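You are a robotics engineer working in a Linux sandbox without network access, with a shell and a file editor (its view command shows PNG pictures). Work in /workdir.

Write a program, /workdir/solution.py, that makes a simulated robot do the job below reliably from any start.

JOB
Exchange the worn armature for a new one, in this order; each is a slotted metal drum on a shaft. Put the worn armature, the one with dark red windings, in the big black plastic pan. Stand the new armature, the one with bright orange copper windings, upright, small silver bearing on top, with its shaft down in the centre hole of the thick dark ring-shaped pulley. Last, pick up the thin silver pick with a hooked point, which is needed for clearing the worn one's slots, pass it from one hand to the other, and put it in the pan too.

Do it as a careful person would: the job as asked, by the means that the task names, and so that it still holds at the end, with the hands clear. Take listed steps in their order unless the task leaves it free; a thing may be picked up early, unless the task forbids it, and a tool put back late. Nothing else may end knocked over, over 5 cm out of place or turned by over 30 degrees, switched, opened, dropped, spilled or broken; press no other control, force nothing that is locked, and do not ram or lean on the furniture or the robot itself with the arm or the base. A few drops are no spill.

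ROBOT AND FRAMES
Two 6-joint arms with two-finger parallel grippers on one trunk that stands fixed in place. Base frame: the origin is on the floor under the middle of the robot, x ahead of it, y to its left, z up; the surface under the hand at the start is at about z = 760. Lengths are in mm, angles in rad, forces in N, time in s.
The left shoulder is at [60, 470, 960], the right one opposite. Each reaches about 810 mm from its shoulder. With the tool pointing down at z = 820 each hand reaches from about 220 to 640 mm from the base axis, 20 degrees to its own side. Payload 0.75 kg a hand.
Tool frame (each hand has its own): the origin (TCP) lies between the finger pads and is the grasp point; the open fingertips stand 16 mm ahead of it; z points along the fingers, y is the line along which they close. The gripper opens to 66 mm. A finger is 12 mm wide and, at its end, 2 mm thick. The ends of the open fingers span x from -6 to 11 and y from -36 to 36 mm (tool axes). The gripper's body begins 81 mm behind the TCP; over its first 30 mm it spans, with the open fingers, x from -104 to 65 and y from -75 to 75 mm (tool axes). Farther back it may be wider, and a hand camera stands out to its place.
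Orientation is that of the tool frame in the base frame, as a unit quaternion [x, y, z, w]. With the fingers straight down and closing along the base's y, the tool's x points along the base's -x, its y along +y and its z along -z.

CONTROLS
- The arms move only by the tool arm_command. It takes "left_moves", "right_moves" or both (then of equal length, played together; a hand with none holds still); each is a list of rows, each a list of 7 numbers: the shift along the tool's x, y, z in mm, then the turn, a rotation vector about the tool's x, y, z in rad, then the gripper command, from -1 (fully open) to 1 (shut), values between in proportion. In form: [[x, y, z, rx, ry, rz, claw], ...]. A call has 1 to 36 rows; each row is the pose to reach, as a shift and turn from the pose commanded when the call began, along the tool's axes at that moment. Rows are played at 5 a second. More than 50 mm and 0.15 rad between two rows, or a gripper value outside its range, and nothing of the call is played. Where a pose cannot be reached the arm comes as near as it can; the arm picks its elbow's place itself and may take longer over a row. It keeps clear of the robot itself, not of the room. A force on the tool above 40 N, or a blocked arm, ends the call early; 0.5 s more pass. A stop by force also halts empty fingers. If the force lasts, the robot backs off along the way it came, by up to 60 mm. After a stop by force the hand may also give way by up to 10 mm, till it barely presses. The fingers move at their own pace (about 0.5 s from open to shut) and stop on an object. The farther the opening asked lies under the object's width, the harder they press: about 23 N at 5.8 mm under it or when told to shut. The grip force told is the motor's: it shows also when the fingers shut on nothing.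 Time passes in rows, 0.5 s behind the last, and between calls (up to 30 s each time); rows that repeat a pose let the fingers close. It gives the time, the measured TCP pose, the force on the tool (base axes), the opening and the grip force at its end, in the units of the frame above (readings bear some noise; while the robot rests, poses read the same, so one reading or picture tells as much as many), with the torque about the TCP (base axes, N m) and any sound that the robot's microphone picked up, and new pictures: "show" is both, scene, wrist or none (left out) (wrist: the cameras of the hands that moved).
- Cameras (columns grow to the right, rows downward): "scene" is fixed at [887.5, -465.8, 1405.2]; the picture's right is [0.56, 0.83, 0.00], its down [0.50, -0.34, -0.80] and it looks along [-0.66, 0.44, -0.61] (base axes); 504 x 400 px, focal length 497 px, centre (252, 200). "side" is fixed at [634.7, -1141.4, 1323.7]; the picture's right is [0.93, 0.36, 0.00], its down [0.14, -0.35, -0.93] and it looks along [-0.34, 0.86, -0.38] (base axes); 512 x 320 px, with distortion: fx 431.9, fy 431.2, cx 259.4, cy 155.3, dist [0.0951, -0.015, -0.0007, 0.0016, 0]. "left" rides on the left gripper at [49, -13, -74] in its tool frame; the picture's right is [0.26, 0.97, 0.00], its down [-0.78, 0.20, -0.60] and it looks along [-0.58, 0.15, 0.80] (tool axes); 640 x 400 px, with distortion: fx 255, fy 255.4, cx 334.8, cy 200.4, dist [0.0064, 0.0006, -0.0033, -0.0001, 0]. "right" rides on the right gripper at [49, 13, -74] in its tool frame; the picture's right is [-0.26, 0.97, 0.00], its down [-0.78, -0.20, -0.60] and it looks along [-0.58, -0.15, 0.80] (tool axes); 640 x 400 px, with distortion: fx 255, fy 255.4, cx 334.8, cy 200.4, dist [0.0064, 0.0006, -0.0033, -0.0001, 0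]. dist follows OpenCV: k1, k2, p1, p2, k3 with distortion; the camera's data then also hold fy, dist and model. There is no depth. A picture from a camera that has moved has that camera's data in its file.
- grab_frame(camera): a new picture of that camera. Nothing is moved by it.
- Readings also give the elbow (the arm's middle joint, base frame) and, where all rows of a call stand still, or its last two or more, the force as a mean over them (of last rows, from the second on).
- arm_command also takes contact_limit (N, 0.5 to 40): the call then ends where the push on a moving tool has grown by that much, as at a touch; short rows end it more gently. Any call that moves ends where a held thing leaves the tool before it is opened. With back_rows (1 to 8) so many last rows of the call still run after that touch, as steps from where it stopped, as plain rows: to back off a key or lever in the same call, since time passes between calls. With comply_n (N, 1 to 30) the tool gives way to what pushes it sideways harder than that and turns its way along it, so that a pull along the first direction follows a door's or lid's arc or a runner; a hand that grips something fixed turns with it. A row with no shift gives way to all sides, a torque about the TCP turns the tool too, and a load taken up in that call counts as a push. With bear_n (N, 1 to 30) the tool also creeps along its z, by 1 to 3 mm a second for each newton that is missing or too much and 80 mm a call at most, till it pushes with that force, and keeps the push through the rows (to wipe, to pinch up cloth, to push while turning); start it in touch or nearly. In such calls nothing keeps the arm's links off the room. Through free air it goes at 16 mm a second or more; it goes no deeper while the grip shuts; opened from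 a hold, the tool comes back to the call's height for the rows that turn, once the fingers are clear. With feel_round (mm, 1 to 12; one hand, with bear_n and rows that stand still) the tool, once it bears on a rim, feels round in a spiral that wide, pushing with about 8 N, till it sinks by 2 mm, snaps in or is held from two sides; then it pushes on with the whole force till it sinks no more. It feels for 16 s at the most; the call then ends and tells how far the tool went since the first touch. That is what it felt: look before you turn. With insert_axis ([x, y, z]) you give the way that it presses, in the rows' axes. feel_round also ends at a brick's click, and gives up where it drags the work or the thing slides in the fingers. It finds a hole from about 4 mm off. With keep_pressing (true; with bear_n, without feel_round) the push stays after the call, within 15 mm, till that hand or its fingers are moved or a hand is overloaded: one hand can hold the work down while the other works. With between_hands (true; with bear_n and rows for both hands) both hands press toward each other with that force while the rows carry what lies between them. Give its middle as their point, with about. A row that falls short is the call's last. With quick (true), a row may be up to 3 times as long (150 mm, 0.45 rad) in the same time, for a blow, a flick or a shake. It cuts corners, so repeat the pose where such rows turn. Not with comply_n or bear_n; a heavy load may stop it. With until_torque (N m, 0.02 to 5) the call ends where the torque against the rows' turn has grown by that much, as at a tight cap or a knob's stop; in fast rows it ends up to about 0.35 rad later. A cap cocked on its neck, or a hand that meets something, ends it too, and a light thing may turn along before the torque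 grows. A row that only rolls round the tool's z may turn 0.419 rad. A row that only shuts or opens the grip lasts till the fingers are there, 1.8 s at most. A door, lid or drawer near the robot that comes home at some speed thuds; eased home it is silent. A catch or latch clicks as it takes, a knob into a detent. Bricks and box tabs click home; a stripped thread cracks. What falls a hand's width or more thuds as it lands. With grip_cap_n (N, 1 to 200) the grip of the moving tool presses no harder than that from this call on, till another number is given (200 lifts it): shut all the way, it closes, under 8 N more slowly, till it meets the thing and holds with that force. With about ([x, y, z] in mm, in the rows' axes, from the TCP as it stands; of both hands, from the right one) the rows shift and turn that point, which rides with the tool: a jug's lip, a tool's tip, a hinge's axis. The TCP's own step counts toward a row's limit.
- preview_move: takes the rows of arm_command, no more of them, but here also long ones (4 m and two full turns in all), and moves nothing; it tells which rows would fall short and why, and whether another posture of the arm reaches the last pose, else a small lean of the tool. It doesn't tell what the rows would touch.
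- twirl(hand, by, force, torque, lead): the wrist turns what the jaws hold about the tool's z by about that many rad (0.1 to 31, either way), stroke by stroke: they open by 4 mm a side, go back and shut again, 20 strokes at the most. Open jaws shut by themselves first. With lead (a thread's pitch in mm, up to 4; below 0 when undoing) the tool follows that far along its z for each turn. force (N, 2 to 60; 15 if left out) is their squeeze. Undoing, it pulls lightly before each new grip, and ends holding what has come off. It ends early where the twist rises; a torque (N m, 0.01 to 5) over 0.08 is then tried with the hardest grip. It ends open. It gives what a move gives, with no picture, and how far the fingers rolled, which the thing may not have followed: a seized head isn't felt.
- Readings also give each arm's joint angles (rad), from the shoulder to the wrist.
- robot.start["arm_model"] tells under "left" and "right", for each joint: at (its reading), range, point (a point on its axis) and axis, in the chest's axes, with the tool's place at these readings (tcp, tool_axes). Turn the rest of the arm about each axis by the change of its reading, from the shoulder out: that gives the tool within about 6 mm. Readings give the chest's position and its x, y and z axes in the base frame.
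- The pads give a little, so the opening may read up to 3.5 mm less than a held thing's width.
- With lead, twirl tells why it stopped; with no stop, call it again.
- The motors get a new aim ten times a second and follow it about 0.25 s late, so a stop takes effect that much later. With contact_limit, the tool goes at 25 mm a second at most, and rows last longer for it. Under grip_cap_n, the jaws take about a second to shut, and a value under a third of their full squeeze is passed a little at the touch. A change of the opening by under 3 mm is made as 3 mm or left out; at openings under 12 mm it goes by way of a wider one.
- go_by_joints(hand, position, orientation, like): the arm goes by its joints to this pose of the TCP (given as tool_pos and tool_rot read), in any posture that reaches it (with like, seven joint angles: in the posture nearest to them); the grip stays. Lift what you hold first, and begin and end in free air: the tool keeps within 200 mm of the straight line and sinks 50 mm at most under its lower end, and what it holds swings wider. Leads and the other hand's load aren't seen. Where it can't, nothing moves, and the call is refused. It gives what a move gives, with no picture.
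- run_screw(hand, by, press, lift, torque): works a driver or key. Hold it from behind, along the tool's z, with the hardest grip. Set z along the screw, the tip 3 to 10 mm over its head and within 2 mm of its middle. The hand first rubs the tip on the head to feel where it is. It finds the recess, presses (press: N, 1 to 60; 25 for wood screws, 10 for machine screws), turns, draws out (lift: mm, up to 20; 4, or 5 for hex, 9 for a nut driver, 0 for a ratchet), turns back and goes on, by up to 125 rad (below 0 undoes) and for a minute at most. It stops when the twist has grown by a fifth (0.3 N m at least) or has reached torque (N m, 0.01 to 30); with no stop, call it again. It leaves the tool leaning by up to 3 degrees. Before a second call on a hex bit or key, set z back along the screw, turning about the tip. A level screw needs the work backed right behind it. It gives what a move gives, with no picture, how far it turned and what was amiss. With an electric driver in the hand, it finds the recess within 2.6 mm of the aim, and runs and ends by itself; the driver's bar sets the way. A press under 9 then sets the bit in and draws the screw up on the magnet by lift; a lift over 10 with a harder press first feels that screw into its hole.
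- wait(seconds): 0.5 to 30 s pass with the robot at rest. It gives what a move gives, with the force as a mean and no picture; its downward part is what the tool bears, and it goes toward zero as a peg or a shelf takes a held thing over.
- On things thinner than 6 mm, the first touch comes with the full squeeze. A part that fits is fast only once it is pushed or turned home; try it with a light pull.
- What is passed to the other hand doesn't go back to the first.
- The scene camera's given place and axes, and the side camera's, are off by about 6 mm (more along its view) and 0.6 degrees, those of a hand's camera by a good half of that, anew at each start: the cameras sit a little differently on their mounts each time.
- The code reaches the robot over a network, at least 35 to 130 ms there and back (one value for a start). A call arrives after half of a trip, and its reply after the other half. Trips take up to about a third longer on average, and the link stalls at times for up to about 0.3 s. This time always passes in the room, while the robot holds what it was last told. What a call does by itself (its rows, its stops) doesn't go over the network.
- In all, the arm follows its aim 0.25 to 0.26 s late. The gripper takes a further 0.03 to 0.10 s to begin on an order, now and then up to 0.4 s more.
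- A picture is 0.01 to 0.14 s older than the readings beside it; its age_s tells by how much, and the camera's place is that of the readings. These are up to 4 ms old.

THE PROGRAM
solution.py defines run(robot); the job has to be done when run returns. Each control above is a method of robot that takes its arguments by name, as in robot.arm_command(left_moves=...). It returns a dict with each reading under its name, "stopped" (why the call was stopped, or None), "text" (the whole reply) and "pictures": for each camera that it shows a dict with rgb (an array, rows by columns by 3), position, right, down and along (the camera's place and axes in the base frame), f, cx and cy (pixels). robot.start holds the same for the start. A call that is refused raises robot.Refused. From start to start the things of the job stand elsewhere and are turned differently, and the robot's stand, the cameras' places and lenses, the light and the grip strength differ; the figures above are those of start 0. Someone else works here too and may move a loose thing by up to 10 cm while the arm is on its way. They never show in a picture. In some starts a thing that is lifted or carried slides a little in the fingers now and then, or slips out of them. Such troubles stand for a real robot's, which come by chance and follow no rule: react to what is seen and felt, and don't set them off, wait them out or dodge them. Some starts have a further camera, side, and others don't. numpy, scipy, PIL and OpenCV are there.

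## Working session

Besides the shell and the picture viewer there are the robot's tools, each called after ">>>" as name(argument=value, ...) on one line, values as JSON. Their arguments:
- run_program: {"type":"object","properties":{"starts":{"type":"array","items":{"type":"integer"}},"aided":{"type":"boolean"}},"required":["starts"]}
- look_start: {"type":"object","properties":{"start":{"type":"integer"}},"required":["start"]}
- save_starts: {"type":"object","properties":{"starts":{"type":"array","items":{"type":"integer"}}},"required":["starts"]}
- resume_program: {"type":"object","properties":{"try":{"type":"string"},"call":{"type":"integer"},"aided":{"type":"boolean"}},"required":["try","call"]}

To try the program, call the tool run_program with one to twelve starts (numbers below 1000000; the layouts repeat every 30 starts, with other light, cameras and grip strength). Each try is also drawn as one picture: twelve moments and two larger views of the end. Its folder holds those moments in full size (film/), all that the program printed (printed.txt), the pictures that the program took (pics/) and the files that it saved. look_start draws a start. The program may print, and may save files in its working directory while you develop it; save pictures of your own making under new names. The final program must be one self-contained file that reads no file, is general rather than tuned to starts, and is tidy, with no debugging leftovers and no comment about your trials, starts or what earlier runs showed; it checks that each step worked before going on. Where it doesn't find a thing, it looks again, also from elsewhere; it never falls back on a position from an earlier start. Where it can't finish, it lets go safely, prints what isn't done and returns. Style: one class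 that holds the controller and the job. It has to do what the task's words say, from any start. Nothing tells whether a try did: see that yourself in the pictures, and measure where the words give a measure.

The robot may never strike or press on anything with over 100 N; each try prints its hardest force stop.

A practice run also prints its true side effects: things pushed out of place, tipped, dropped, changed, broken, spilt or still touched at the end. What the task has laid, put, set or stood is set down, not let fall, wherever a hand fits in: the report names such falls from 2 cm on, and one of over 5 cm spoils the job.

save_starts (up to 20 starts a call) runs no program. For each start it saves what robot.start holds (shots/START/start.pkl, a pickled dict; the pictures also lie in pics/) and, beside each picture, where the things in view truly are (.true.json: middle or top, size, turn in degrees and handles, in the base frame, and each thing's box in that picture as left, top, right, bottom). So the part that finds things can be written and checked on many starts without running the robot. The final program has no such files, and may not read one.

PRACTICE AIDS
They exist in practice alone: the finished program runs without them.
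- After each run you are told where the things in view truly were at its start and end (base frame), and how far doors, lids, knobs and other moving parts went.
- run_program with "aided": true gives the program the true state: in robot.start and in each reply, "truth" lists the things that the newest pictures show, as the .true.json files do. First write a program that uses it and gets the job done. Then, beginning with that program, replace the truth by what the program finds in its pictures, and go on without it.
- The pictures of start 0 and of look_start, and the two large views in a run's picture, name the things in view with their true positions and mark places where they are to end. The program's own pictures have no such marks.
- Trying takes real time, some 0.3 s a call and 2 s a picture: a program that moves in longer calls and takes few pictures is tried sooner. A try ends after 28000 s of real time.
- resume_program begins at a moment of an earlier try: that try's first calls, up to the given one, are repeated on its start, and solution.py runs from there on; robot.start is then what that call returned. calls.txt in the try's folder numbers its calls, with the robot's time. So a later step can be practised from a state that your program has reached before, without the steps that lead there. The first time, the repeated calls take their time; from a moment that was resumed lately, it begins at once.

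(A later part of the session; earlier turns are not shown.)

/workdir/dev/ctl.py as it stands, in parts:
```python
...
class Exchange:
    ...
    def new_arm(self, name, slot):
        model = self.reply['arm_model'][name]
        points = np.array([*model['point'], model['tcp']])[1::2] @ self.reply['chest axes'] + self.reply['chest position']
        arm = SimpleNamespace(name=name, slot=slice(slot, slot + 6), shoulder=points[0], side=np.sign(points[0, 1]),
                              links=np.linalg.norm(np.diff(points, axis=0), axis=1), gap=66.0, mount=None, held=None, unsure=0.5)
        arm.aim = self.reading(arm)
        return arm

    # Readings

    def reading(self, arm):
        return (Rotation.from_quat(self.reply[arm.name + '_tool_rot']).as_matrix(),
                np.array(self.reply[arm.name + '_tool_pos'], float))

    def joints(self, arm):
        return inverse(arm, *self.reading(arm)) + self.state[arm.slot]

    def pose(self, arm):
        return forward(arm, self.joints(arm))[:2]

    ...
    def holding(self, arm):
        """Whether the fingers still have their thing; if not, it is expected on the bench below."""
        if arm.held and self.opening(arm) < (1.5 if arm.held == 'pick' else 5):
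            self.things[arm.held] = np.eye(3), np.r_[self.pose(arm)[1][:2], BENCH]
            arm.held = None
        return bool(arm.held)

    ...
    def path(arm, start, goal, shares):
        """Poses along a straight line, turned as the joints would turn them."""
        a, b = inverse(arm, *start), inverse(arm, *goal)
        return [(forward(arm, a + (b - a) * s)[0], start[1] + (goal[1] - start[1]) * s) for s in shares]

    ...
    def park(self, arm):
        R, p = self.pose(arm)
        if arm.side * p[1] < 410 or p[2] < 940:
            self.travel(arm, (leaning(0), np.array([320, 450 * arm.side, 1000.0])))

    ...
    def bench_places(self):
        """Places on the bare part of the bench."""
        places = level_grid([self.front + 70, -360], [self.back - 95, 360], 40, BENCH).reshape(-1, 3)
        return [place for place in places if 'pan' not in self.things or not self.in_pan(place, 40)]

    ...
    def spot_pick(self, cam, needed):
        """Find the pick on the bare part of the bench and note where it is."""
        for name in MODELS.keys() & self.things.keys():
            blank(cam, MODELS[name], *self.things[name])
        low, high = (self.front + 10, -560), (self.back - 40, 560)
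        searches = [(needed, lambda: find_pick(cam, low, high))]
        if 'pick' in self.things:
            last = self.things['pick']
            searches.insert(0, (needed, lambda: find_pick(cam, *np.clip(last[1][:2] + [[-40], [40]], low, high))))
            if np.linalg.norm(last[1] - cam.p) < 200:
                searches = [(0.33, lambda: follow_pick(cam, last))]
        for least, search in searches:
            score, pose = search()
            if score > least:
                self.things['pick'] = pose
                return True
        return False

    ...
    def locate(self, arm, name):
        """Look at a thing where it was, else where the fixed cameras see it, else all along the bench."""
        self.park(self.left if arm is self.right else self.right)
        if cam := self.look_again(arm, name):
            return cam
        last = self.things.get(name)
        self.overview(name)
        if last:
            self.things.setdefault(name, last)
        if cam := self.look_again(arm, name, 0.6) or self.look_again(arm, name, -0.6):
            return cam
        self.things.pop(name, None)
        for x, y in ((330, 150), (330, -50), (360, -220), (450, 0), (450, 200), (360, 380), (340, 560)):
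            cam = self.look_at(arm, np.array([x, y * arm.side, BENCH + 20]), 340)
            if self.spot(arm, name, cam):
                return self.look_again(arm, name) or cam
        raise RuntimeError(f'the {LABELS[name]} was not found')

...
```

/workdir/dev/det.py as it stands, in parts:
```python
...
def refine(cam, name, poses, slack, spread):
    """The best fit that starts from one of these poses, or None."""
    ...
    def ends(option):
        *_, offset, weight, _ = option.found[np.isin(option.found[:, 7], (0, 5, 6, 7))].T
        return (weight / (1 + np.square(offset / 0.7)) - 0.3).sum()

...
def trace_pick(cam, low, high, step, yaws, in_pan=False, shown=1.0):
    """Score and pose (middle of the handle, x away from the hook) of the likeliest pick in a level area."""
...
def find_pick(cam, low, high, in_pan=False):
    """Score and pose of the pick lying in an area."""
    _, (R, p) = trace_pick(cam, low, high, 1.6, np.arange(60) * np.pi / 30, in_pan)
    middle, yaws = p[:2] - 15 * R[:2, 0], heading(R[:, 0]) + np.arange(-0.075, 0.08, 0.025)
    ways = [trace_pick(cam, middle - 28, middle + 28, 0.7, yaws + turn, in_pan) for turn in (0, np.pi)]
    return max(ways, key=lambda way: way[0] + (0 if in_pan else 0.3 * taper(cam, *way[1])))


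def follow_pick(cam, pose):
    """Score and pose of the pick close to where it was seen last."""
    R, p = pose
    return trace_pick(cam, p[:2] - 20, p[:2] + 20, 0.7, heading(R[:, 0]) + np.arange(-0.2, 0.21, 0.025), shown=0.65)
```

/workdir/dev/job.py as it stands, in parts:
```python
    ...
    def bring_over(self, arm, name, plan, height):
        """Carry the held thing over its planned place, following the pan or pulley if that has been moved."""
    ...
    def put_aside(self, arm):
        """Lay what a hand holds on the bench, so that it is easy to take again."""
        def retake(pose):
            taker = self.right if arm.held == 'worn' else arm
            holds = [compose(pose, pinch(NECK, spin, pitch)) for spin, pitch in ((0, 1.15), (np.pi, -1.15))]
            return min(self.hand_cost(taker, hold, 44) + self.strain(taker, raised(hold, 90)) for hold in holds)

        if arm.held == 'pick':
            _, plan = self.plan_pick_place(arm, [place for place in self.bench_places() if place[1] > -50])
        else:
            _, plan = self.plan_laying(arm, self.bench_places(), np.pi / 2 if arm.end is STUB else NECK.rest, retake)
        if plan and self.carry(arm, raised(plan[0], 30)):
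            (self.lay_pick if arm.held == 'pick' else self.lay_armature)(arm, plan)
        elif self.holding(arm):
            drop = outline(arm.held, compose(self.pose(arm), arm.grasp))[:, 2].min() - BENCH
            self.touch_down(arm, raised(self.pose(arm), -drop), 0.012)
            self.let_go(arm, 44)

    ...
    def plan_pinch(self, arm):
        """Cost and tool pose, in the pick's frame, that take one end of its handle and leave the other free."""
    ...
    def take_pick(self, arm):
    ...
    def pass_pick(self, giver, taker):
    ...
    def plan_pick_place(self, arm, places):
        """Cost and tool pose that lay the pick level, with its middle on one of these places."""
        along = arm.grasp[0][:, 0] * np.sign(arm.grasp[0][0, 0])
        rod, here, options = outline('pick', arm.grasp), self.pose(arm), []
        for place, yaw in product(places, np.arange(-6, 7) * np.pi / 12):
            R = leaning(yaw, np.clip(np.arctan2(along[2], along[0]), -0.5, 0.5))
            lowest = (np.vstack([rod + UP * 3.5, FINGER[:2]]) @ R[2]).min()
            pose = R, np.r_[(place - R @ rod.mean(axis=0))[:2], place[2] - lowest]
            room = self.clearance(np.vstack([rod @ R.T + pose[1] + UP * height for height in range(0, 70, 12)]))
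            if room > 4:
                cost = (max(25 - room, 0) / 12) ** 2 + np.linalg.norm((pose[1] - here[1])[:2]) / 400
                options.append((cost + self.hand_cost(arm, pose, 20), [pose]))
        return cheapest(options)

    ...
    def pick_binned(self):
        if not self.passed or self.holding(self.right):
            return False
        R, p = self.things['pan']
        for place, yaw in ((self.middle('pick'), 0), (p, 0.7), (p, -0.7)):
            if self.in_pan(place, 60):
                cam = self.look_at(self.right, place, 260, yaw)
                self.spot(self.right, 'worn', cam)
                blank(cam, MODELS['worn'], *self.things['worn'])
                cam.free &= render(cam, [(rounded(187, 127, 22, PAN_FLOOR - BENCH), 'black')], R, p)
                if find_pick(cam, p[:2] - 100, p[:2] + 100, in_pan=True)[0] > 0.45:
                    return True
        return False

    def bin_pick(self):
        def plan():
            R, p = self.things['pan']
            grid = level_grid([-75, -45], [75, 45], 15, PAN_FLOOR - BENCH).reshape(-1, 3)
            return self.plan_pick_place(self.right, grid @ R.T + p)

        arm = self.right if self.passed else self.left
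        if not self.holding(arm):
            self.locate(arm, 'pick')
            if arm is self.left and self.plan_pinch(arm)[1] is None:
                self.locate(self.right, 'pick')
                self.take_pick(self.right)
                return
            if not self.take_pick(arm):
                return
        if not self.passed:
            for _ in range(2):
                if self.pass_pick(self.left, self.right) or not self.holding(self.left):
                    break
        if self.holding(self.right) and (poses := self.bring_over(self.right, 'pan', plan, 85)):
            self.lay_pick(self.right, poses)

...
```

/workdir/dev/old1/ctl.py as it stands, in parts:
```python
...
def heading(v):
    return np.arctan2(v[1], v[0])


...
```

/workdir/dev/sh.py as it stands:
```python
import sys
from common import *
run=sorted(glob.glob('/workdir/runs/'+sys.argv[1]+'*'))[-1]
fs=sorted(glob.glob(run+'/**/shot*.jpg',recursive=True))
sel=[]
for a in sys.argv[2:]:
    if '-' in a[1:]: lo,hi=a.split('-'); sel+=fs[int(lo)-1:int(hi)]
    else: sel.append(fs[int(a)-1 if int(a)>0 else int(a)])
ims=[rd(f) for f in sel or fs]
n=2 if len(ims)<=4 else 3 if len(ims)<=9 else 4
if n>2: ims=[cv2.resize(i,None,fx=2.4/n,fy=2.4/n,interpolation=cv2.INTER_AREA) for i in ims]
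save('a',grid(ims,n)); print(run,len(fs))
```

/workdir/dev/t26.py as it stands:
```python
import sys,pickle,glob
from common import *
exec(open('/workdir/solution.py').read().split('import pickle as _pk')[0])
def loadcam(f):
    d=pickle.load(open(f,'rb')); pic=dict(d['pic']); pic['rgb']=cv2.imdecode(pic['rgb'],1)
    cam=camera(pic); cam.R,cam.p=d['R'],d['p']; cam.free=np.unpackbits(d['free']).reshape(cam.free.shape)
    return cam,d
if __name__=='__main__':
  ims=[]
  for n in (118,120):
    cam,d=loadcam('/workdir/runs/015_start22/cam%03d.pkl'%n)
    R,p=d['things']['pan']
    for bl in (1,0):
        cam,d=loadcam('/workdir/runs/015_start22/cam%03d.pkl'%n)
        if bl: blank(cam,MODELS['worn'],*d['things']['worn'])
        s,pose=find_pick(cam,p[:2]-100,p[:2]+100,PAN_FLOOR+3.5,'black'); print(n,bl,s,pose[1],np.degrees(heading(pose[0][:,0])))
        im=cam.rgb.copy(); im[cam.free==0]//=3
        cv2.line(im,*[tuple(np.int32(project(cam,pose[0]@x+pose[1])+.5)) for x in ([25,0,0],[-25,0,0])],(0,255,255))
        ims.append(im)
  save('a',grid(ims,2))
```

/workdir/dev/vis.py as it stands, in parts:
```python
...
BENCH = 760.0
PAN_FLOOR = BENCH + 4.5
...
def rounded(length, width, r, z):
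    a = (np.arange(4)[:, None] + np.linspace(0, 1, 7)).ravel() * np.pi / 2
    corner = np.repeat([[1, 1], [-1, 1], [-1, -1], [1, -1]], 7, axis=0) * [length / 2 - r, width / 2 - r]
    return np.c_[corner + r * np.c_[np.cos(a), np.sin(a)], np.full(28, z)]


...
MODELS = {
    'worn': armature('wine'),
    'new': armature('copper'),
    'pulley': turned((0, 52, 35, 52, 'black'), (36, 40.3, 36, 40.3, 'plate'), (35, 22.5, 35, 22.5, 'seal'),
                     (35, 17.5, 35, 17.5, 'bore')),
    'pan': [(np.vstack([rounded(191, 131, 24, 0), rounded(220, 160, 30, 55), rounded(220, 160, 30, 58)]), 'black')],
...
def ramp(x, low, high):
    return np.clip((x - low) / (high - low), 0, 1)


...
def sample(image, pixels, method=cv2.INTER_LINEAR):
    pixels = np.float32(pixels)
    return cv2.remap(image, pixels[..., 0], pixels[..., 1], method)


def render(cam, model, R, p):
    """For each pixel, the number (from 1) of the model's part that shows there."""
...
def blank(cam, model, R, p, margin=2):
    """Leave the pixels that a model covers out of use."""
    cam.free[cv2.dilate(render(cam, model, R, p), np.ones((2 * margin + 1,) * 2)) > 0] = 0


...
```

```bash
cd /workdir/dev; python sh.py 023_start83 71 49 55 64; cd ../runs; p(){ awk '/>> bin_pick/{f=1} f' $1/trace.txt | sed 's/ off \[.*//; s/  */ /g' | grep -v '>> \(touch\|let\|carry\|locate\|bin_\)\| move \|<< carry\|grip . \[ \?[0-9]* \(26\|30\|18\)\|\[20 20\]\|\[0 0\]\|worn True' | cut -c1-110; }; p 023_start81 | cut -d' ' -f1,3- ; echo; p 023_start65 | cut -d' ' -f1,3-
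```

```text
/workdir/runs/023_start83 74
[177 spot#61 l pick True [ 320.7 -126.6 763.5] tilt 0 az -75 (0.53) true [ 315 -105 764] tilt 0 yaw -77.
[177 >> take_pick left
[179 spot#62 l pick True [ 322.7 -131.6 763.5] tilt 0 az -75 (f0.57) true [ 315 -105 764] tilt 0 yaw -77
[183 spot#63 l pick True [ 322.6 -130.3 763.5] tilt 0 az -70 (f0.42) true [ 315 -105 764] tilt 0 yaw -77
[188 grip l [9 0 0] F [-2 5 0] gap 7.70 33.60 
[189 << take_pick True
[189 >> pass_pick left right
[193 EVENT left loses pick
[196 OFFER#64 [0. 0. 0.] [0. 0. 0.] s0.23 False
[202 grip r [18 9 0 0] F [-8 -9 1] gap 0.00 25.70 
[206 << pass_pick False
[209 spot#65 l pick False [359.1 -41.2 760. ] tilt 0 az 0 (0.00) (0.42) true [ 75 -184 50] tilt 180 yaw 
[209 >> overview pick
[213 spot#66 l pick False [359.1 -41.2 760. ] tilt 0 az 0 (0.00) (0.36) true [ 75 -184 50] tilt 180 yaw 
[215 spot#67 l pick False [359.1 -41.2 760. ] tilt 0 az 0 (0.00) (0.15) true [ 75 -184 50] tilt 180 yaw 
[217 spot#68 l pick False None None (0.15) true [ 75 -184 50] tilt 180 yaw 50.0
[219 spot#69 l pick True [542.1 151. 763.5] tilt 0 az 103 (0.51) true [ 75 -184 50] tilt 180 yaw 50.0
[221 spot#70 l pick False [542.1 151. 763.5] tilt 0 az 103 (0.00) (0.13) true [ 75 -184 50] tilt 180 yaw
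[221 >> take_pick left
[223 spot#71 l pick True [546.9 150.2 763.5] tilt 0 az 99 (f0.49) true [ 75 -184 50] tilt 180 yaw 50.0
[225 spot#72 l pick True [546.8 150.8 763.5] tilt 0 az 99 (f0.51) true [ 75 -184 50] tilt 180 yaw 50.0
[229 grip l [9 0 0] F [ 2 -1 0] gap 0.00 26.00 
[232 << take_pick False
[234 spot#73 l pick False [546.8 150.8 763.5] tilt 0 az 99 (0.00) (0.05) true [ 75 -184 50] tilt 180 yaw
[234 >> overview pick
[238 spot#74 l pick False [546.8 150.8 763.5] tilt 0 az 99 (0.00) (0.15) true [ 75 -184 50] tilt 180 yaw
[240 spot#75 l pick False [546.8 150.8 763.5] tilt 0 az 99 (0.18) (0.18) true [ 75 -184 50] tilt 180 yaw
[242 spot#76 l pick False None None (0.14) true [ 75 -184 50] tilt 180 yaw 50.0
[244 spot#77 l pick True [542.8 151.2 763.5] tilt 0 az 103 (0.52) true [ 75 -184 50] tilt 180 yaw 50.0
[246 spot#78 l pick False [542.8 151.2 763.5] tilt 0 az 103 (0.00) (0.11) true [ 75 -184 50] tilt 180 ya
[246 >> take_pick left
[248 spot#79 l pick True [546.9 151.1 763.5] tilt 0 az 99 (f0.49) true [ 75 -184 50] tilt 180 yaw 50.0
[251 spot#80 l pick True [546.1 155.2 763.5] tilt 0 az 100 (f0.50) true [ 75 -184 50] tilt 180 yaw 50.0
[255 grip l [9 0 0] F [-8 5 1] gap 0.70 33.30 
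[258 << take_pick False
[260 spot#81 l pick False [546.1 155.2 763.5] tilt 0 az 100 (0.00) (0.10) true [ 75 -184 50] tilt 180 ya
[260 >> overview pick
[264 spot#82 l pick False [546.1 155.2 763.5] tilt 0 az 100 (0.00) (0.07) true [ 75 -184 50] tilt 180 ya
[266 spot#83 l pick False [546.1 155.2 763.5] tilt 0 az 100 (0.19) (0.19) true [ 75 -184 50] tilt 180 ya
[268 spot#84 l pick False None None (0.13) true [ 75 -184 50] tilt 180 yaw 50.0
[270 spot#85 l pick True [542.8 152.8 763.5] tilt 0 az 103 (0.52) true [ 75 -184 50] tilt 180 yaw 50.0
[272 spot#86 l pick False [542.8 152.8 763.5] tilt 0 az 103 (0.00) (0.09) true [ 75 -184 50] tilt 180 ya
[272 >> take_pick left
[274 spot#87 l pick True [546.9 151.3 763.5] tilt 0 az 99 (f0.49) true [ 75 -184 50] tilt 180 yaw 50.0
[277 spot#88 l pick True [546.8 151.9 763.5] tilt 0 az 100 (f0.53) true [ 75 -184 50] tilt 180 yaw 50.0
[282 grip l [9 0 0] F [ 4 -4 0] gap 0.00 25.80 
[285 << take_pick False
[287 spot#89 l pick False [546.8 151.9 763.5] tilt 0 az 100 (0.00) (0.08) true [ 75 -184 50] tilt 180 ya
[287 >> overview pick
[291 spot#90 l pick False [546.8 151.9 763.5] tilt 0 az 100 (0.00) (0.12) true [ 75 -184 50] tilt 180 ya
[293 spot#91 l pick False [546.8 151.9 763.5] tilt 0 az 100 (0.18) (0.18) true [ 75 -184 50] tilt 180 ya
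[295 spot#92 l pick False None None (0.15) true [ 75 -184 50] tilt 180 yaw 50.0
[297 spot#93 l pick True [542.8 151.9 763.5] tilt 0 az 103 (0.51) true [ 75 -184 50] tilt 180 yaw 50.0
[299 spot#94 l pick False [542.8 151.9 763.5] tilt 0 az 103 (0.00) (0.13) true [ 75 -184 50] tilt 180 ya
[299 >> take_pick left
[301 spot#95 l pick True [546.9 151.1 763.5] tilt 0 az 99 (f0.51) true [ 75 -184 50] tilt 180 yaw 50.0
[303 spot#96 l pick True [546.8 151.7 763.5] tilt 0 az 100 (f0.52) true [ 75 -184 50] tilt 180 yaw 50.0
[307 grip l [9 0 0] F [0 0 0] gap 3.40 33.00 
[308 << take_pick False
[310 spot#97 l pick False [521.1 146.6 760. ] tilt 0 az 0 (0.15) (0.18) true [ 75 -184 50] tilt 180 yaw 
[310 >> overview pick
[314 spot#98 l pick False [521.1 146.6 760. ] tilt 0 az 0 (0.00) (0.09) true [ 75 -184 50] tilt 180 yaw 
[316 spot#99 l pick False [521.1 146.6 760. ] tilt 0 az 0 (0.14) (0.14) true [ 75 -184 50] tilt 180 yaw 
[318 spot#100 l pick False None None (0.12) true [ 75 -184 50] tilt 180 yaw 50.0
[320 spot#101 l pick True [543.5 148.6 763.5] tilt 0 az 103 (0.52) true [ 75 -184 50] tilt 180 yaw 50.0
[322 spot#102 l pick False [543.5 148.6 763.5] tilt 0 az 103 (0.00) (0.12) true [ 75 -184 50] tilt 180 y
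[322 >> take_pick left
[324 spot#103 l pick True [546.9 150.6 763.5] tilt 0 az 99 (f0.49) true [ 75 -184 50] tilt 180 yaw 50.0
[326 spot#104 l pick True [546.1 152.6 763.5] tilt 0 az 100 (f0.52) true [ 75 -184 50] tilt 180 yaw 50.0
[330 grip l [9 0 0] F [-4 2 1] gap 1.30 32.90 
[333 << take_pick False
[335 spot#105 l pick False [546.1 152.6 763.5] tilt 0 az 100 (0.00) (0.04) true [ 75 -184 50] tilt 180 y
[335 >> overview pick
[339 spot#106 l pick False [546.1 152.6 763.5] tilt 0 az 100 (0.00) (0.13) true [ 75 -184 50] tilt 180 y
[341 spot#107 l pick False [546.1 152.6 763.5] tilt 0 az 100 (0.20) (0.18) true [ 75 -184 50] tilt 180 y
[343 spot#108 l pick False None None (0.14) true [ 75 -184 50] tilt 180 yaw 50.0
[345 spot#109 l pick True [542.8 150.5 763.5] tilt 0 az 103 (0.52) true [ 75 -184 50] tilt 180 yaw 50.0
[347 spot#110 l pick False [542.8 150.5 763.5] tilt 0 az 103 (0.00) (0.13) true [ 75 -184 50] tilt 180 y
[347 >> take_pick left
[349 spot#111 l pick True [546.9 151.1 763.5] tilt 0 az 99 (f0.51) true [ 75 -184 50] tilt 180 yaw 50.0
[351 spot#112 l pick True [546.8 152.4 763.5] tilt 0 az 100 (f0.54) true [ 75 -184 50] tilt 180 yaw 50.0
[355 grip l [9 0 0] F [0 0 1] gap 2.10 33.20 
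[356 << take_pick False
[358 spot#113 l pick False [520.2 148.9 760. ] tilt 0 az 0 (0.23) (0.16) true [ 75 -184 50] tilt 180 yaw
[358 >> overview pick
[362 spot#114 l pick False [520.2 148.9 760. ] tilt 0 az 0 (0.00) (0.08) true [ 75 -184 50] tilt 180 yaw
[364 spot#115 l pick False [520.2 148.9 760. ] tilt 0 az 0 (0.16) (0.15) true [ 75 -184 50] tilt 180 yaw
[366 spot#116 l pick False None None (0.14) true [ 75 -184 50] tilt 180 yaw 50.0
[368 spot#117 l pick False None None (0.20) true [ 75 -184 50] tilt 180 yaw 50.0
[370 spot#118 l pick False None None (0.35) true [ 75 -184 50] tilt 180 yaw 50.0
[372 spot#119 l pick False None None (0.39) true [ 75 -184 50] tilt 180 yaw 50.0
[374 spot#120 l pick False None None (0.15) true [ 75 -184 50] tilt 180 yaw 50.0
[376 spot#121 l pick False None None (0.09) true [ 75 -184 50] tilt 180 yaw 50.0
[378 spot#122 l pick False None None (0.18) true [ 75 -184 50] tilt 180 yaw 50.0

[249 spot#69 l pick True [295.4 -83.8 763.5] tilt 0 az -38 (0.53) true [283 -88 764] tilt 0 yaw 140.0
[252 spot#70 r pick True [279. -68.6 763.5] tilt 0 az 140 (0.65) true [283 -88 764] tilt 0 yaw 140.0
[252 >> take_pick right
[254 spot#71 r pick True [277.5 -69.4 763.5] tilt 0 az 140 (f0.67) true [283 -88 764] tilt 0 yaw 140.0
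[256 spot#72 r pick True [276. -67.4 763.5] tilt 0 az 139 (f0.62) true [283 -88 764] tilt 0 yaw 140.0
[260 grip r [9 0 0] F [-5 -8 0] gap 7.80 33.00 
[261 << take_pick True
[261 >> put_aside right
[262 >> lay_pick right
[270 spot#73 l pick True [292.2 13.3 763.5] tilt 0 az 89 (0.73) true [278 -8 764] tilt 0 yaw 90.0
[270 >> take_pick left
[272 spot#74 l pick True [292.1 11.8 763.5] tilt 0 az 87 (f0.58) true [278 -8 764] tilt 0 yaw 90.0
[274 spot#75 l pick True [291.3 13.1 763.5] tilt 0 az 92 (f0.55) true [278 -8 764] tilt 0 yaw 90.0
[278 grip l [9 0 0] F [-2 3 0] gap 8.10 15.40 
[279 << take_pick True
[279 >> pass_pick left right
[284 EVENT left loses pick
[287 OFFER#76 [0. 0. 0.] [0. 0. 0.] s0.08 False
[290 grip r [18 9 0 0] F [-5 -8 2] gap 0.00 23.00 
[294 << pass_pick False
[296 spot#77 l pick True [347.3 8.3 763.5] tilt 0 az -70 (0.64) true [327 26 767] tilt 135 yaw -68.0
[296 >> take_pick left
[298 spot#78 l pick True [353.5 -12.1 763.5] tilt 0 az -67 (f0.55) true [327 26 767] tilt 135 yaw -68.0
[299 << take_pick False
[301 spot#79 l pick True [346. 8.9 763.5] tilt 0 az -70 (0.51) true [327 26 767] tilt 135 yaw -68.0
[301 >> take_pick left
[303 spot#80 l pick True [353.6 -11.5 763.5] tilt 0 az -67 (f0.55) true [327 26 767] tilt 135 yaw -68.0
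[304 << take_pick False
[306 spot#81 l pick True [347.8 7.1 763.5] tilt 0 az -67 (0.54) true [327 26 767] tilt 135 yaw -68.0
[306 >> take_pick left
[308 spot#82 l pick True [354. -13.3 763.5] tilt 0 az -68 (f0.55) true [327 26 767] tilt 135 yaw -68.0
[309 << take_pick False
[311 spot#83 l pick True [346.6 8.6 763.5] tilt 0 az -69 (0.55) true [327 26 767] tilt 135 yaw -68.0
[311 >> take_pick left
[313 spot#84 l pick True [353.5 -11.8 763.5] tilt 0 az -67 (f0.57) true [327 26 767] tilt 135 yaw -68.0
[314 << take_pick False
[316 spot#85 l pick True [346.7 6.9 763.5] tilt 0 az -69 (0.53) true [327 26 767] tilt 135 yaw -68.0
[316 >> take_pick left
[318 spot#86 l pick True [354.3 -13.5 763.5] tilt 0 az -67 (f0.57) true [327 26 767] tilt 135 yaw -68.0
[319 << take_pick False
[321 spot#87 l pick True [346.1 9.6 763.5] tilt 0 az -70 (0.51) true [327 26 767] tilt 135 yaw -68.0
[321 >> take_pick left
[323 spot#88 l pick True [353. -10.8 763.5] tilt 0 az -69 (f0.55) true [327 26 767] tilt 135 yaw -68.0
[324 << take_pick False
```

View /workdir/view/a.png

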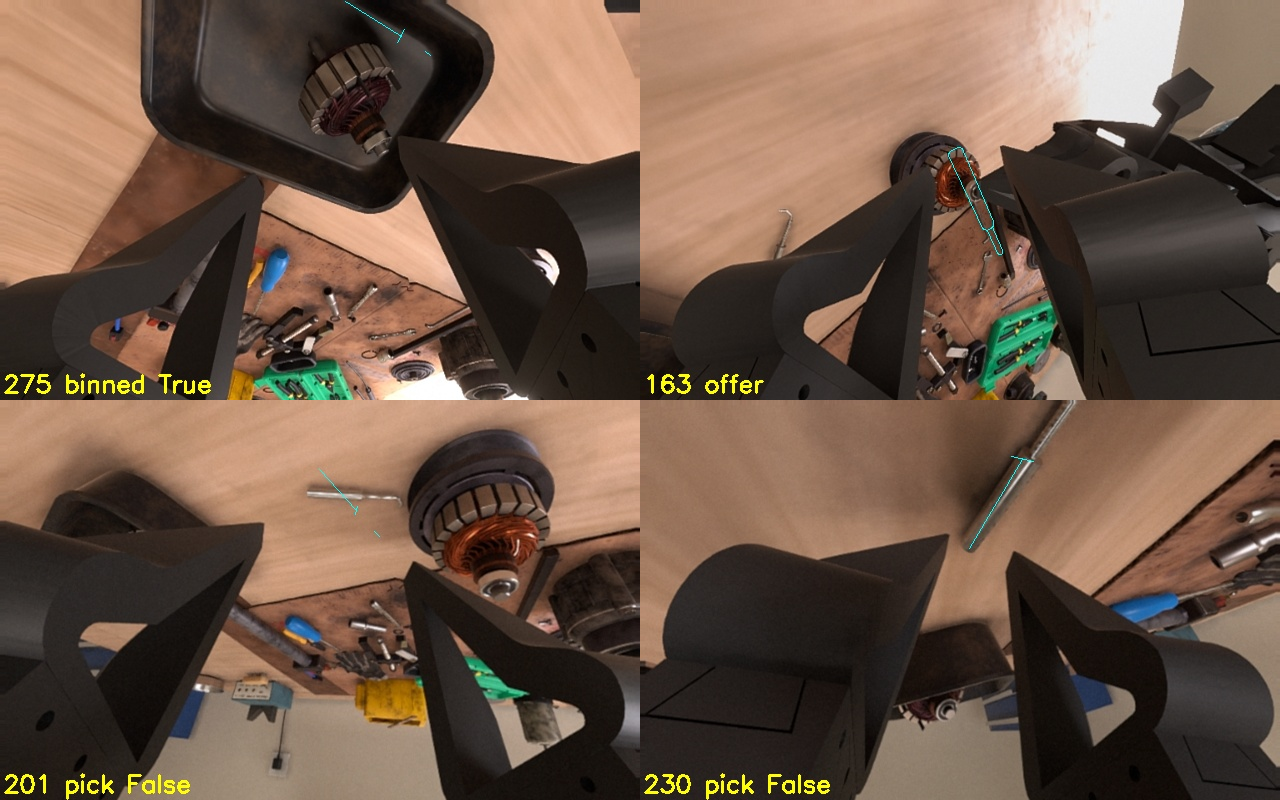

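```bash
cd /workdir/runs; for d in 0*; do [ -f $d/trace.txt ] || continue; awk -v d=$d '/>> (bin_worn|seat_new|bin_pick)/{st=$4} /left the tool/{print d, st}' $d/trace.txt; done | tr '\n' ';'; echo; ls -d 0* | cut -c1-3 | uniq -c | tr '\n' ' '; grep -h 'pick_binned#' 0*/trace.txt | sed 's/.*pick_binned#[0-9]* //; s/(s[^)]*)//g; s/(-)//g; s/  */ /g' | cut -c1-50 | tr '\n' ';'
```

```text
006_start3 ;009_start8 bin_worn;010_start13 seat_new;011_start19 bin_worn;016_start23 bin_worn;022_start35 bin_worn;022_start53 seat_new;022_start56 seat_new;023_start65 seat_new;023_start83 bin_worn;023_start83 seat_new;023_start83 bin_pick;023_start86 bin_pick;
      1 003       1 004       5 005       1 006       1 007       1 008       8 009       5 010       6 011       1 012       1 013       8 014      12 015       6 016       1 017       1 018       1 019       1 020       1 021      12 022       6 023 True (0.72) true [ 394 -311 772] tilt 90 yaw -121.;True (0.60) true [ 289 -406 768] tilt 90 yaw -29.0;True (0.65) true [ 331 -258 768] tilt 90 yaw 0.0;True (0.70) true [ 293 -427 768] tilt 180 yaw 97.0;True (0.85) true [ 470 -367 772] tilt 90 yaw -90.0;True (0.70) true [ 319 -293 768] tilt 180 yaw 5.0;True (0.61) true [ 278 -366 768] tilt 90 yaw -46.0;True (0.80) true [ 355 -277 768] tilt 180 yaw 94.0;True (0.71) true [ 311 -237 768] tilt 180 yaw 45.0;True (0.66) true [ 334 -329 768] tilt 90 yaw 91.0;True (0.36) (0.41) true [ 438 -343 768] tilt 90 ya;True (0.75) true [ 408 -269 772] tilt 90 yaw -90.0;True (0.68) true [ 348 -323 768] tilt 180 yaw 15.0;True (0.62) true [ 301 -298 772] tilt 90 yaw 107.0;True (0.70) true [ 347 -294 772] tilt 90 yaw 150.0;True (0.78) true [ 357 -324 768] tilt 90 yaw 45.0;False (0.00) true [221 72 761] tilt 90 yaw -44.0;True (0.83) true [ 388 -375 768] tilt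 90 yaw -90.0;False (0.00) true [375 10 767] tilt 135 yaw -110.0;True (0.58) true [ 353 -506 772] tilt 90 yaw -136.;False (0.00) true [288 45 767] tilt 135 yaw 16.0;False (0.00) true [357 27 764] tilt 180 yaw 175.0;True (0.72) true [ 277 -270 768] tilt 180 yaw -4.0;True (0.70) true [ 322 -329 772] tilt 90 yaw 165.0;True (0.82) true [ 319 -361 772] tilt 90 yaw -92.0;True (0.88) true [ 349 -299 768] tilt 180 yaw 59.0;True (0.71) true [ 292 -446 772] tilt 90 yaw 104.0;True (0.63) true [ 444 -427 768] tilt 180 yaw -61.;True (0.69) true [ 290 -420 768] tilt 0 yaw -76.0;True (0.74) true [ 388 -415 772] tilt 90 yaw -150.;True (0.77) true [ 360 -503 772] tilt 90 yaw -164.;True (0.83) true [ 323 -346 771] tilt 135 yaw -121;True (0.76) true [ 457 -355 772] tilt 90 yaw 179.0;True (0.58) true [ 366 -477 772] tilt 90 yaw 151.0;True (0.73) true [ 277 -294 768] tilt 180 yaw 3.0;False (0.00) true [372 152 764] tilt 0 yaw -16.0;False (0.00) true [372 105 764] tilt 180 yaw 9.0;True (0.83) true [ 390 -362 768] tilt 180 yaw -100;True (0.46) true [381 43 764] tilt 180 yaw 123.0;False (0.00) true [397 97 764] tilt 180 yaw -62.0;False (0.01) true [409 102 767] tilt 135 yaw -71.0;True (0.62) true [ 353 -475 772] tilt 90 yaw 147.0;
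```

```bash
cd /workdir/dev; cat > t43.py <<'E'
import re,os
from t26 import *
import t26
POS,NEG=[],[]
for tr in sorted(glob.glob('/workdir/runs/0[12]*/trace.txt')):
    d=os.path.dirname(tr)
    if int(d.split('/')[-1][:3])<14: continue
    laid_=False
    for l in open(tr):
        n=int(l[1:].split()[0]) if l[0]=='[' else 0
        m=re.search(r'pick_binned#\d+ True.*true \[(.*?)\]',l)
        if m and float(m[1].split()[1])<-150: POS.append(d+'/cam%03d.pkl'%n); break
        m=re.search(r'spot#\d+ r worn True .* true \[(.*?)\] tilt (\d+)',l)
        if m and float(m[1].split()[2])>799 and float(m[1].split()[2])<804 and not laid_: NEG.append(d+'/cam%03d.pkl'%n)
        if 'bring_over right pan' in l: pass
        if '>> lay_pick right' in l: laid_=True
NEG+=['/workdir/runs/023_start83/cam275.pkl']
def score(f,lo,hi):
    cam,D=loadcam(f); R,p=D['things']['pan']
    w=refine(cam,'worn',[D['things']['worn']],36,(20,20,12,.1,.1,.15)); w=(w.R,w.p) if w else D['things']['worn']
    blank(cam,MODELS['worn'],*w); cam.free&=render(cam,[(rounded(187,127,22,PAN_FLOOR-BENCH),'black')],R,p)
    out=[]
    for a,b in zip(lo,hi):
        def odd(cam,pixels,step,in_pan):
            tone,size=sample(cam.tone[...,0]*50+160,pixels),int(13/step)*2+1
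            light=tone-cv2.medianBlur(np.uint8(np.clip(tone,0,255)),size); return ramp(light,a,b),ramp(light,a,b)
        t26.oddness=odd
        out.append(find_pick(cam,p[:2]-100,p[:2]+100,True)[0])
    return out
lo,hi=(8,14,20,26),(22,28,36,42)
for name,L in (('pos',POS),('neg',NEG)):
    S=np.array([score(f,lo,hi) for f in L if os.path.exists(f)]); print(name,len(S))
    for k in range(4): print('  ',lo[k],hi[k],np.round(np.sort(S[:,k])[:6] if name=='pos' else np.sort(S[:,k])[-6:],2))
E
python t43.py; sed 's/ off \[.*//; s/  */ /g' ../runs/023_start86/trace.txt | grep -B7 'left the tool' | cut -c1-140; python sh.py 023_start65 77 78
```

```text
pos 29
   8 22 [0.58 0.58 0.6  0.62 0.65 0.66]
   14 28 [0.46 0.51 0.53 0.54 0.58 0.59]
   20 36 [0.36 0.38 0.39 0.43 0.48 0.49]
   26 42 [0.25 0.29 0.29 0.33 0.4  0.42]
neg 66
   8 22 [0.28 0.3  0.31 0.32 0.39 0.46]
   14 28 [0.16 0.17 0.18 0.21 0.26 0.38]
   20 36 [0.05 0.07 0.09 0.12 0.12 0.31]
   26 42 [0.   0.02 0.04 0.05 0.1  0.24]
[199 t402] >> touch_down right
[200 t405] move r [ 358 -481 822] err [-0.2 3.5 -2. ] 0.8 F [2 0 6] gap 7.30 bend 1.84 
[201 t406] move r [ 358 -481 822] err [-1.2 1.5 -2.6] 0.4 F [ 7 0 -3] gap 7.30 bend 1.84 
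[202 t407] move r [ 358 -481 822] err [-1.1 -0.2 -2. ] 0.4 F [ 5 0 -7] gap 7.30 bend 1.84 
[203 t408] move r [ 358 -481 822] err [ 0.7 1.2 -1.2] 0.5 F [ -2 0 -10] gap 7.30 bend 1.84 
[204 t410] move r [ 358 -481 811] err [-0.7 1.6 -1.6] 0.6 F [0 0 7] gap 7.30 bend 1.84 
[205 t411] move r [ 358 -481 806] err [-0.8 0.4 -2.5] 0.3 F [4 0 5] gap 7.60 bend 1.85 
[206 t411] STOP arm_command stopped in row 2 (right hand): the held thing left the tool; the commanded pose is now the measured 
/workdir/runs/023_start65 88
```

View /workdir/view/a.png

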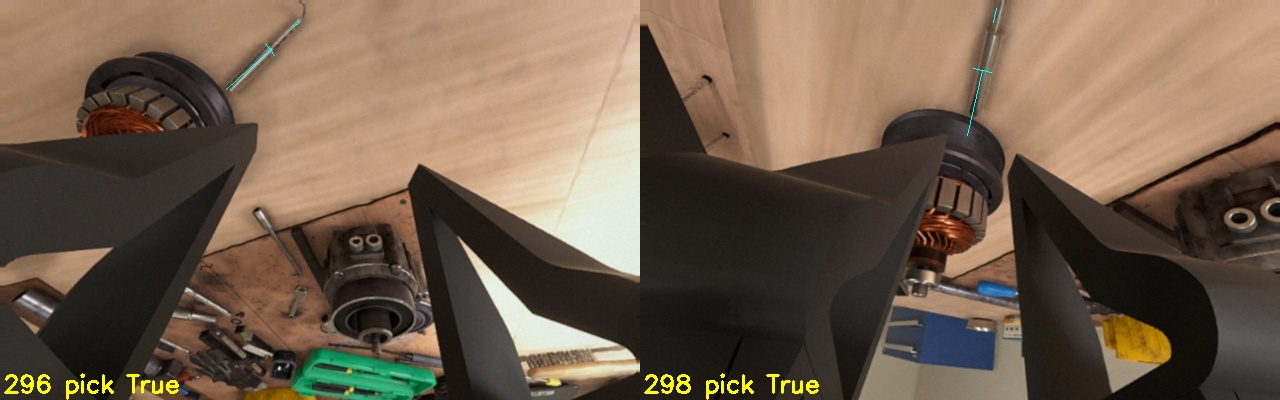

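```bash
cd /workdir/dev; python - <<'E'
def sub(f,a,b):
    s=open(f).read(); assert s.count(a)==1,(f,a,s.count(a)); open(f,'w').write(s.replace(a,b))
sub('det.py','''    """Score and pose of the pick close to where it was seen last."""
    R, p = pose
    return trace_pick(cam, p[:2] - 20, p[:2] + 20, 0.7, heading(R[:, 0]) + np.arange(-0.2, 0.21, 0.025), shown=0.65)
''','''    """Score and pose of the pick close to where it was seen last; partly hidden, it says little about its ends."""
    last, yaws = pose[1], heading(pose[0][:, 0]) + np.arange(-0.2, 0.21, 0.025)
    score, (R, p) = trace_pick(cam, last[:2] - 20, last[:2] + 20, 0.7, yaws, shown=0.65)
    along = (p - last) @ R[:, 0]
    return score, (R, p + R[:, 0] * (np.clip(along, -4, 4) - along))
''')
sub('ctl.py',"            if score > least:\n","            if score > least and self.front < pose[1][0] < self.back - 30:\n")
sub('job.py',"np.clip(np.arctan2(along[2], along[0]), -0.5, 0.5)","np.clip(-np.arctan2(along[2], along[0]), -0.6, 0.6)")
sub('job.py',"in_pan=True)[0] > 0.45","in_pan=True)[0] > 0.52")
sub('job.py','''            _, plan = self.plan_pick_place(arm, [place for place in self.bench_places() if place[1] > -50])
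''','''            near = [place for place in self.bench_places() if np.linalg.norm((place - self.left.shoulder)[:2]) < 580]
            _, plan = self.plan_pick_place(arm, near)
''')
sub('job.py','''        arm = self.right if self.passed else self.left
        if not self.holding(arm):
            self.locate(arm, 'pick')
            if arm is self.left and self.plan_pinch(arm)[1] is None:
                self.locate(self.right, 'pick')
                self.take_pick(self.right)
                return
            if not self.take_pick(arm):
                return
        if not self.passed:
            for _ in range(2):
                if self.pass_pick(self.left, self.right) or not self.holding(self.left):
                    break
        if self.holding(self.right) and (poses := self.bring_over(self.right, 'pan', plan, 85)):
''','''        arm = self.right if self.passed else self.left
        self.locate(arm, 'pick')
        if self.plan_pinch(arm)[1] is None:
            arm = self.other(arm)
            self.locate(arm, 'pick')
        if self.take_pick(arm) and arm is self.left:
            for _ in range(2):
                if self.pass_pick(self.left, self.right) or not self.holding(self.left):
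                    break
        if self.passed and self.holding(self.right) and (poses := self.bring_over(self.right, 'pan', plan, 85)):
''')
s=open('ctl.py').read(); assert s.count("self.left if arm is self.right else self.right")==2
s=s.replace("self.park(self.left if arm is self.right else self.right)","self.park(self.other(arm))")
s=s.replace('''    # Readings
''','''    def other(self, arm):
        return self.left if arm is self.right else self.right

    # Readings
''')
open('ctl.py','w').write(s)
E
sed 's/ off \[.*//; s/  */ /g' ../runs/023_start65/trace.txt | awk '/>> bin_pick/{exit} /STOP|EVENT|>> (lower|put_aside|take_arm|bring|rehang|seat|lay)|NOTE|HALT|<< (carry F|lower|take)/' | cut -c1-110;  sed 's/ off \[.*//; s/  */ /g' ../runs/023_start86/trace.txt | grep -B2 -A1 'force on the tool' | cut -c1-120
```

```text
[16 t33] >> take_armature right worn
[27 t45] << take_armature True
[27 t45] >> bring_over right pan
[31 t52] >> lay_armature right
[50 t88] >> seat_new
[50 t88] >> take_armature left new
[60 t101] << take_armature True
[60 t101] >> rehang left
[60 t101] EVENT pulley pushed
[63 t114] STOP arm_command stopped in row 8 (right hand): the force on the tool passed its limit at 40 N (the 
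[63 t116] move r [430 -98 916] err [ -8. -8.2 -56.2] 5.8 F [6 7 3] gap 0.00 bend 1.35 HALTED
[64 t116] STOP arm_command stopped in row 6 (right hand): the force on the tool passed its limit at 40 N (the 
[64 t118] move r [ 320 -450 1000] err [ 97.5 332.8 -121.6] 47.2 F [3 5 1] gap 0.00 bend 1.27 HALTED
[65 t118] STOP arm_command stopped in row 10 (right hand): the force on the tool passed its limit at 40 N (the
[65 t120] move r [ 320 -450 1000] err [ 93.9 323.9 -104.7] 46.7 F [-2 -1 -1] gap 0.00 bend 1.20 HALTED
[65 t120] >> bring_over left pulley
[66 t120] STOP arm_command stops so far: 3, the hardest at 40 N
[66 t124] move l [425 -92 918] err [19.8 25.8 14.4] 8.0 F [-10 33 3] gap 26.30 bend 0.96 HALTED
[67 t124] STOP arm_command stops so far: 3, the hardest at 40 N
[67 t125] move l [425 -92 918] err [19.9 25.5 14. ] 7.9 F [-8 31 3] gap 26.30 bend 0.96 HALTED
[68 t125] STOP arm_command stops so far: 3, the hardest at 40 N
[68 t126] move l [425 -92 918] err [19.7 25.1 13.7] 7.7 F [-8 30 2] gap 26.30 bend 0.96 HALTED
[68 t126] << carry False
[68 t126] >> put_aside left
[69 t126] STOP arm_command stops so far: 3, the hardest at 40 N
[69 t129] move l [366 68 883] err [ 77. -134.8 47.7] 73.5 F [-8 31 -2] gap 26.30 bend 0.94 HALTED
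[70 t129] STOP arm_command stopped in row 5 (left hand): the force on the tool passed its limit at 40 N (the r
[70 t131] move l [366 68 883] err [ 78. -134.6 47.2] 73.6 F [ 0 0 -1] gap 26.30 bend 0.92 HALTED
[73 t150] >> lay_armature left
[83 t175] >> seat_new
[83 t175] >> take_armature left new
[95 t192] << take_armature True
[95 t192] >> rehang left
[99 t205] >> bring_over left pulley
[101 t217] STOP arm_command stopped in row 12 (left hand): the force on the tool passed its limit at 40 N (the
[101 t220] move l [421 -92 917] err [-14.3 62. -13.5] 53.6 F [-15 26 -8] gap 25.90 bend 0.48 HALTED
[102 t220] STOP arm_command stopped in row 7 (left hand): the force on the tool passed its limit at 40 N (the 
[102 t222] move l [421 -92 917] err [-13.4 61.3 -18.4] 52.3 F [-2 2 -1] gap 25.90 bend 0.50 HALTED
[103 t222] STOP arm_command stopped in row 11 (left hand): the force on the tool passed its limit at 40 N (the
[103 t225] move l [421 -92 917] err [-13.1 58.8 -7.2] 48.8 F [ 0 -2 -2] gap 25.90 bend 0.48 HALTED
[103 t225] << carry False
[103 t225] >> put_aside left
[104 t225] STOP arm_command stopped in row 12 (left hand): the force on the tool passed its limit at 40 N (the
[104 t228] move l [367 71 881] err [ 35.5 -93.6 25.8] 91.2 F [-6 11 -3] gap 25.90 bend 0.46 HALTED
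[107 t245] >> lay_armature left
[118 t268] >> seat_new
[118 t268] >> take_armature left new
[130 t286] << take_armature True
[130 t286] >> rehang left
[131 t286] STOP arm_command stopped in row 20 (left hand): the held thing left the tool; the commanded pose is
[131 t295] move l [377 89 876] err [-1.2 -4.2 6.3] 19.7 F [-8 5 -1] gap 0.00 bend 1.36 HALTED
[135 t304] >> seat_new
[135 t304] >> take_armature left new
[148 t324] << take_armature True
[148 t324] >> rehang left
[148 t324] >> bring_over left pulley
[153 t337] STOP arm_command stopped in row 6 (left hand): the force on the tool passed its limit at 40 N (the 
[153 t343] move l [419 -83 917] err [ 2.7 0.7 -16.4] 6.4 F [-12 19 -6] gap 25.90 bend 0.89 HALTED
[153 t343] >> lower_into_pulley left
[154 t343] STOP arm_command stopped in row 4 (left hand): the force on the tool passed its limit at 40 N (the 
[154 t344] move l [419 -83 907] err [ 3.4 2.3 -9.5] 5.3 F [-10 15 -4] gap 25.90 bend 0.90 HALTED
[156 t344] STOP arm_command stopped in row 4 (left hand): the force on the tool passed its limit at 40 N (the 
[156 t349] move l [419 -84 903] err [ 3.7 4. -10.1] 4.0 F [-9 14 -4] gap 25.90 bend 0.92 HALTED
[159 t354] << lower_into_pulley True
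[164 t361] >> seat_new
[173 t383] >> take_armature right new
[187 t402] << take_armature True
[187 t402] >> put_aside right
[188 t410] >> lay_armature right
[197 t435] >> seat_new
[206 t457] >> take_armature right new
[218 t473] << take_armature True
[218 t473] >> rehang right
[218 t473] >> bring_over right pulley
[221 t485] NOTE shifted pulley s0.20 (s0.66 w0.88) true [354 -75 778] tilt 0 yaw -96.0
[228 t503] >> lower_into_pulley right
[241 t517] << lower_into_pulley True
[69 t126] EVENT wrong hole
[69 t126] >> lower_into_pulley left
[70 t126] STOP arm_command stopped in row 4 (left hand): the force on the tool passed its limit at 40 N (the readings ar
[70 t127] move l [476 -16 909] err [ -3.7 -10.3 -13.9] 1.9 F [-14 18 -4] gap 26.20 bend 1.03 HALTED
[71 t127] HELD#26 True neck [ 2.7 0.3 12.6] pitch 42 roll 0.5 c [477.3 -29.4 852.2] tilt 2 s0.54>0.54 true [468 -30 852]
[72 t127] STOP arm_command stopped in row 3 (left hand): the force on the tool passed its limit at 40 N (the readings ar
[72 t129] move l [477 -16 905] err [ -1.9 -5.1 -11.1] 1.0 F [-9 14 -2] gap 26.20 bend 1.07 HALTED
```

```bash
cd /workdir/runs; sed 's/ off \[.*//; s/  */ /g' 023_start65/trace.txt | awk -F'[[ ]' '($2>=94 && $2<=101) || ($2>=151 && $2<=172)' | grep -v '>> \(carry\|let\|touch\)' | cut -c1-150; grep 'pulley' 023_start65/trace.txt | grep 'true' | sed 's/.*\(^\[[0-9]*\).*/\1/; s/ off \[.*//; s/  */ /g' | tr '\n' ' '
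```

```text
[94 t192] squeeze 200 gap 25.90 32.70
[95 t192] HELD#29 True neck [ 3.2 0.3 13.7] pitch -41 roll 0.1 c [371.5 60.3 845.9] tilt 38 s0.34>0.49 true [361 59 850] tilt 38 yaw -135.0
[95 t192] << take_armature True
[95 t192] >> rehang left
[96 t203] move l [378 91 878] err [-0.8 -0.6 -0.7] 0.4 F [ 14 -7 -15] gap 25.90 bend 1.65 
[97 t204] squeeze 12 gap 26.30 14.30
[98 t205] squeeze 200 gap 25.90 32.50
[99 t205] HELD#30 True neck [ 4.1 -0. 13.2] pitch 63 roll -0.0 c [375.7 77.6 838.6] tilt 6 s0.23>0.57 true [368 76 839] tilt 7 yaw -128.0
[99 t205] << rehang True
[99 t205] >> bring_over left pulley
[101 t217] STOP arm_command stopped in row 12 (left hand): the force on the tool passed its limit at 40 N (the readings are from
[101 t220] move l [421 -92 917] err [-14.3 62. -13.5] 53.6 F [-15 26 -8] gap 25.90 bend 0.48 HALTED
[151 t337] unshifted pulley s0.19 true [355 -76 778] tilt 0 yaw -96.0
[152 t337] HELD#41 True neck [ 5.2 -0. 10. ] pitch 30 roll -0.1 c [431.3 -91.1 871.1] tilt 9 s0.40>0.42 true [420 -93 872] tilt 7 yaw 123.0
[153 t337] STOP arm_command stopped in row 6 (left hand): the force on the tool passed its limit at 40 N (the readings are from 
[153 t343] move l [419 -83 917] err [ 2.7 0.7 -16.4] 6.4 F [-12 19 -6] gap 25.90 bend 0.89 HALTED
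[153 t343] << carry True
[153 t343] >> lower_into_pulley left
[154 t343] STOP arm_command stopped in row 4 (left hand): the force on the tool passed its limit at 40 N (the readings are from 
[154 t344] move l [419 -83 907] err [ 3.4 2.3 -9.5] 5.3 F [-10 15 -4] gap 25.90 bend 0.90 HALTED
[155 t344] HELD#42 True neck [ 4.9 -0. 9.7] pitch 31 roll -0.2 c [427.1 -86.1 855.6] tilt 8 s0.43>0.43 true [416 -88 856] tilt 7 yaw 127.0
[156 t344] STOP arm_command stopped in row 4 (left hand): the force on the tool passed its limit at 40 N (the readings are from 
[156 t349] move l [419 -84 903] err [ 3.7 4. -10.1] 4.0 F [-9 14 -4] gap 25.90 bend 0.92 HALTED
[157 t352] move l [419 -84 876] err [ 3.8 -0.5 7.9] 0.8 F [ 1 -1 1] gap 25.90 bend 0.97 
[158 t353] move l [419 -84 867] err [-0.1 0.4 -0.3] 0.2 F [ 1 -1 2] gap 25.90 bend 0.99 
[159 t354] move l [419 -84 850] err [ 2.1 -3. 11.5] 1.4 F [-2 3 7] gap 25.90 bend 0.99 
[159 t354] << lower_into_pulley True
[161 t357] grip l [28 44 44] F [-1 4 0] gap 44.00 0.10 
[162 t359] move l [395 -56 906] err [ 4. 1.3 11.1] 1.4 F [ 11 -18 -3] gap 44.00 bend 1.21 
[162 t359] >> new_seated
[162 t359] >> locate left new
[163 t361] move l [370 -24 970] err [-3. -3.4 2.2] 0.6 F [ 0 -2 -8] gap 60.30 bend 1.06 
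[164 t361] spot#43 l new True [ 515.4 -118.6 797.1] tilt 118 az -16 (-) (s0.65 w0.91) true [ 502 -121 798] tilt 118 yaw 32.0
[164 t361] << new_seated no
[164 t361] >> seat_new
[164 t361] >> survey right new
[165 t368] move l [ 320 450 1000] err [ 0.7 -0.2 0.8] 0.5 F [ 2 -1 -8] gap 60.30 bend 1.89 
[166 t373] move r [399 -94 994] err [ 1.3 -1.3 -5.8] 1.0 F [-11 -18 -5] gap 60.30 bend 1.03 
[167 t373] spot#44 r pulley False [430.4 -96.3 790. ] tilt 0 az 0 (-) true [354 -75 778] tilt 0 yaw -96.0
[167 t373] spot#45 r new True [ 513.2 -118.8 798.1] tilt 117 az -17 (s0.68 w0.94) true [ 502 -121 798] tilt 118 yaw 32.0
[168 t378] move r [ 443 -153 1000] err [-0.9 1.5 1. ] 0.3 F [ 4 4 -4] gap 60.30 bend 1.09 
[169 t378] spot#46 r pulley True [366.9 -72.1 790. ] tilt 0 az 0 (-) (s0.74 w0.99) true [354 -75 778] tilt 0 yaw -96.0
[169 t378] spot#47 r new True [ 515.4 -117.6 796.7] tilt 116 az -18 (s0.61 w0.87) true [ 502 -121 798] tilt 118 yaw 32.0
[169 t378] >> locate right pulley
[170 t380] move r [352 -83 953] err [ 0.9 -0.1 0.7] 0.2 F [3 4 7] gap 60.30 bend 1.17 
[171 t380] spot#48 r pulley True [366.3 -72.3 790. ] tilt 0 az 0 (s0.74 w1.14) true [354 -75 778] tilt 0 yaw -96.0
[171 t380] >> locate right new
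[172 t383] move r [ 469 -138 953] err [-1.5 1.5 -1.3] 0.5 F [-13 -11 -1] gap 60.30 bend 1.16 
[7 [9 [11 [44 [46 [48 [151 [167 [169 [171 [200 [202 [204 [221 [223 [225 
```

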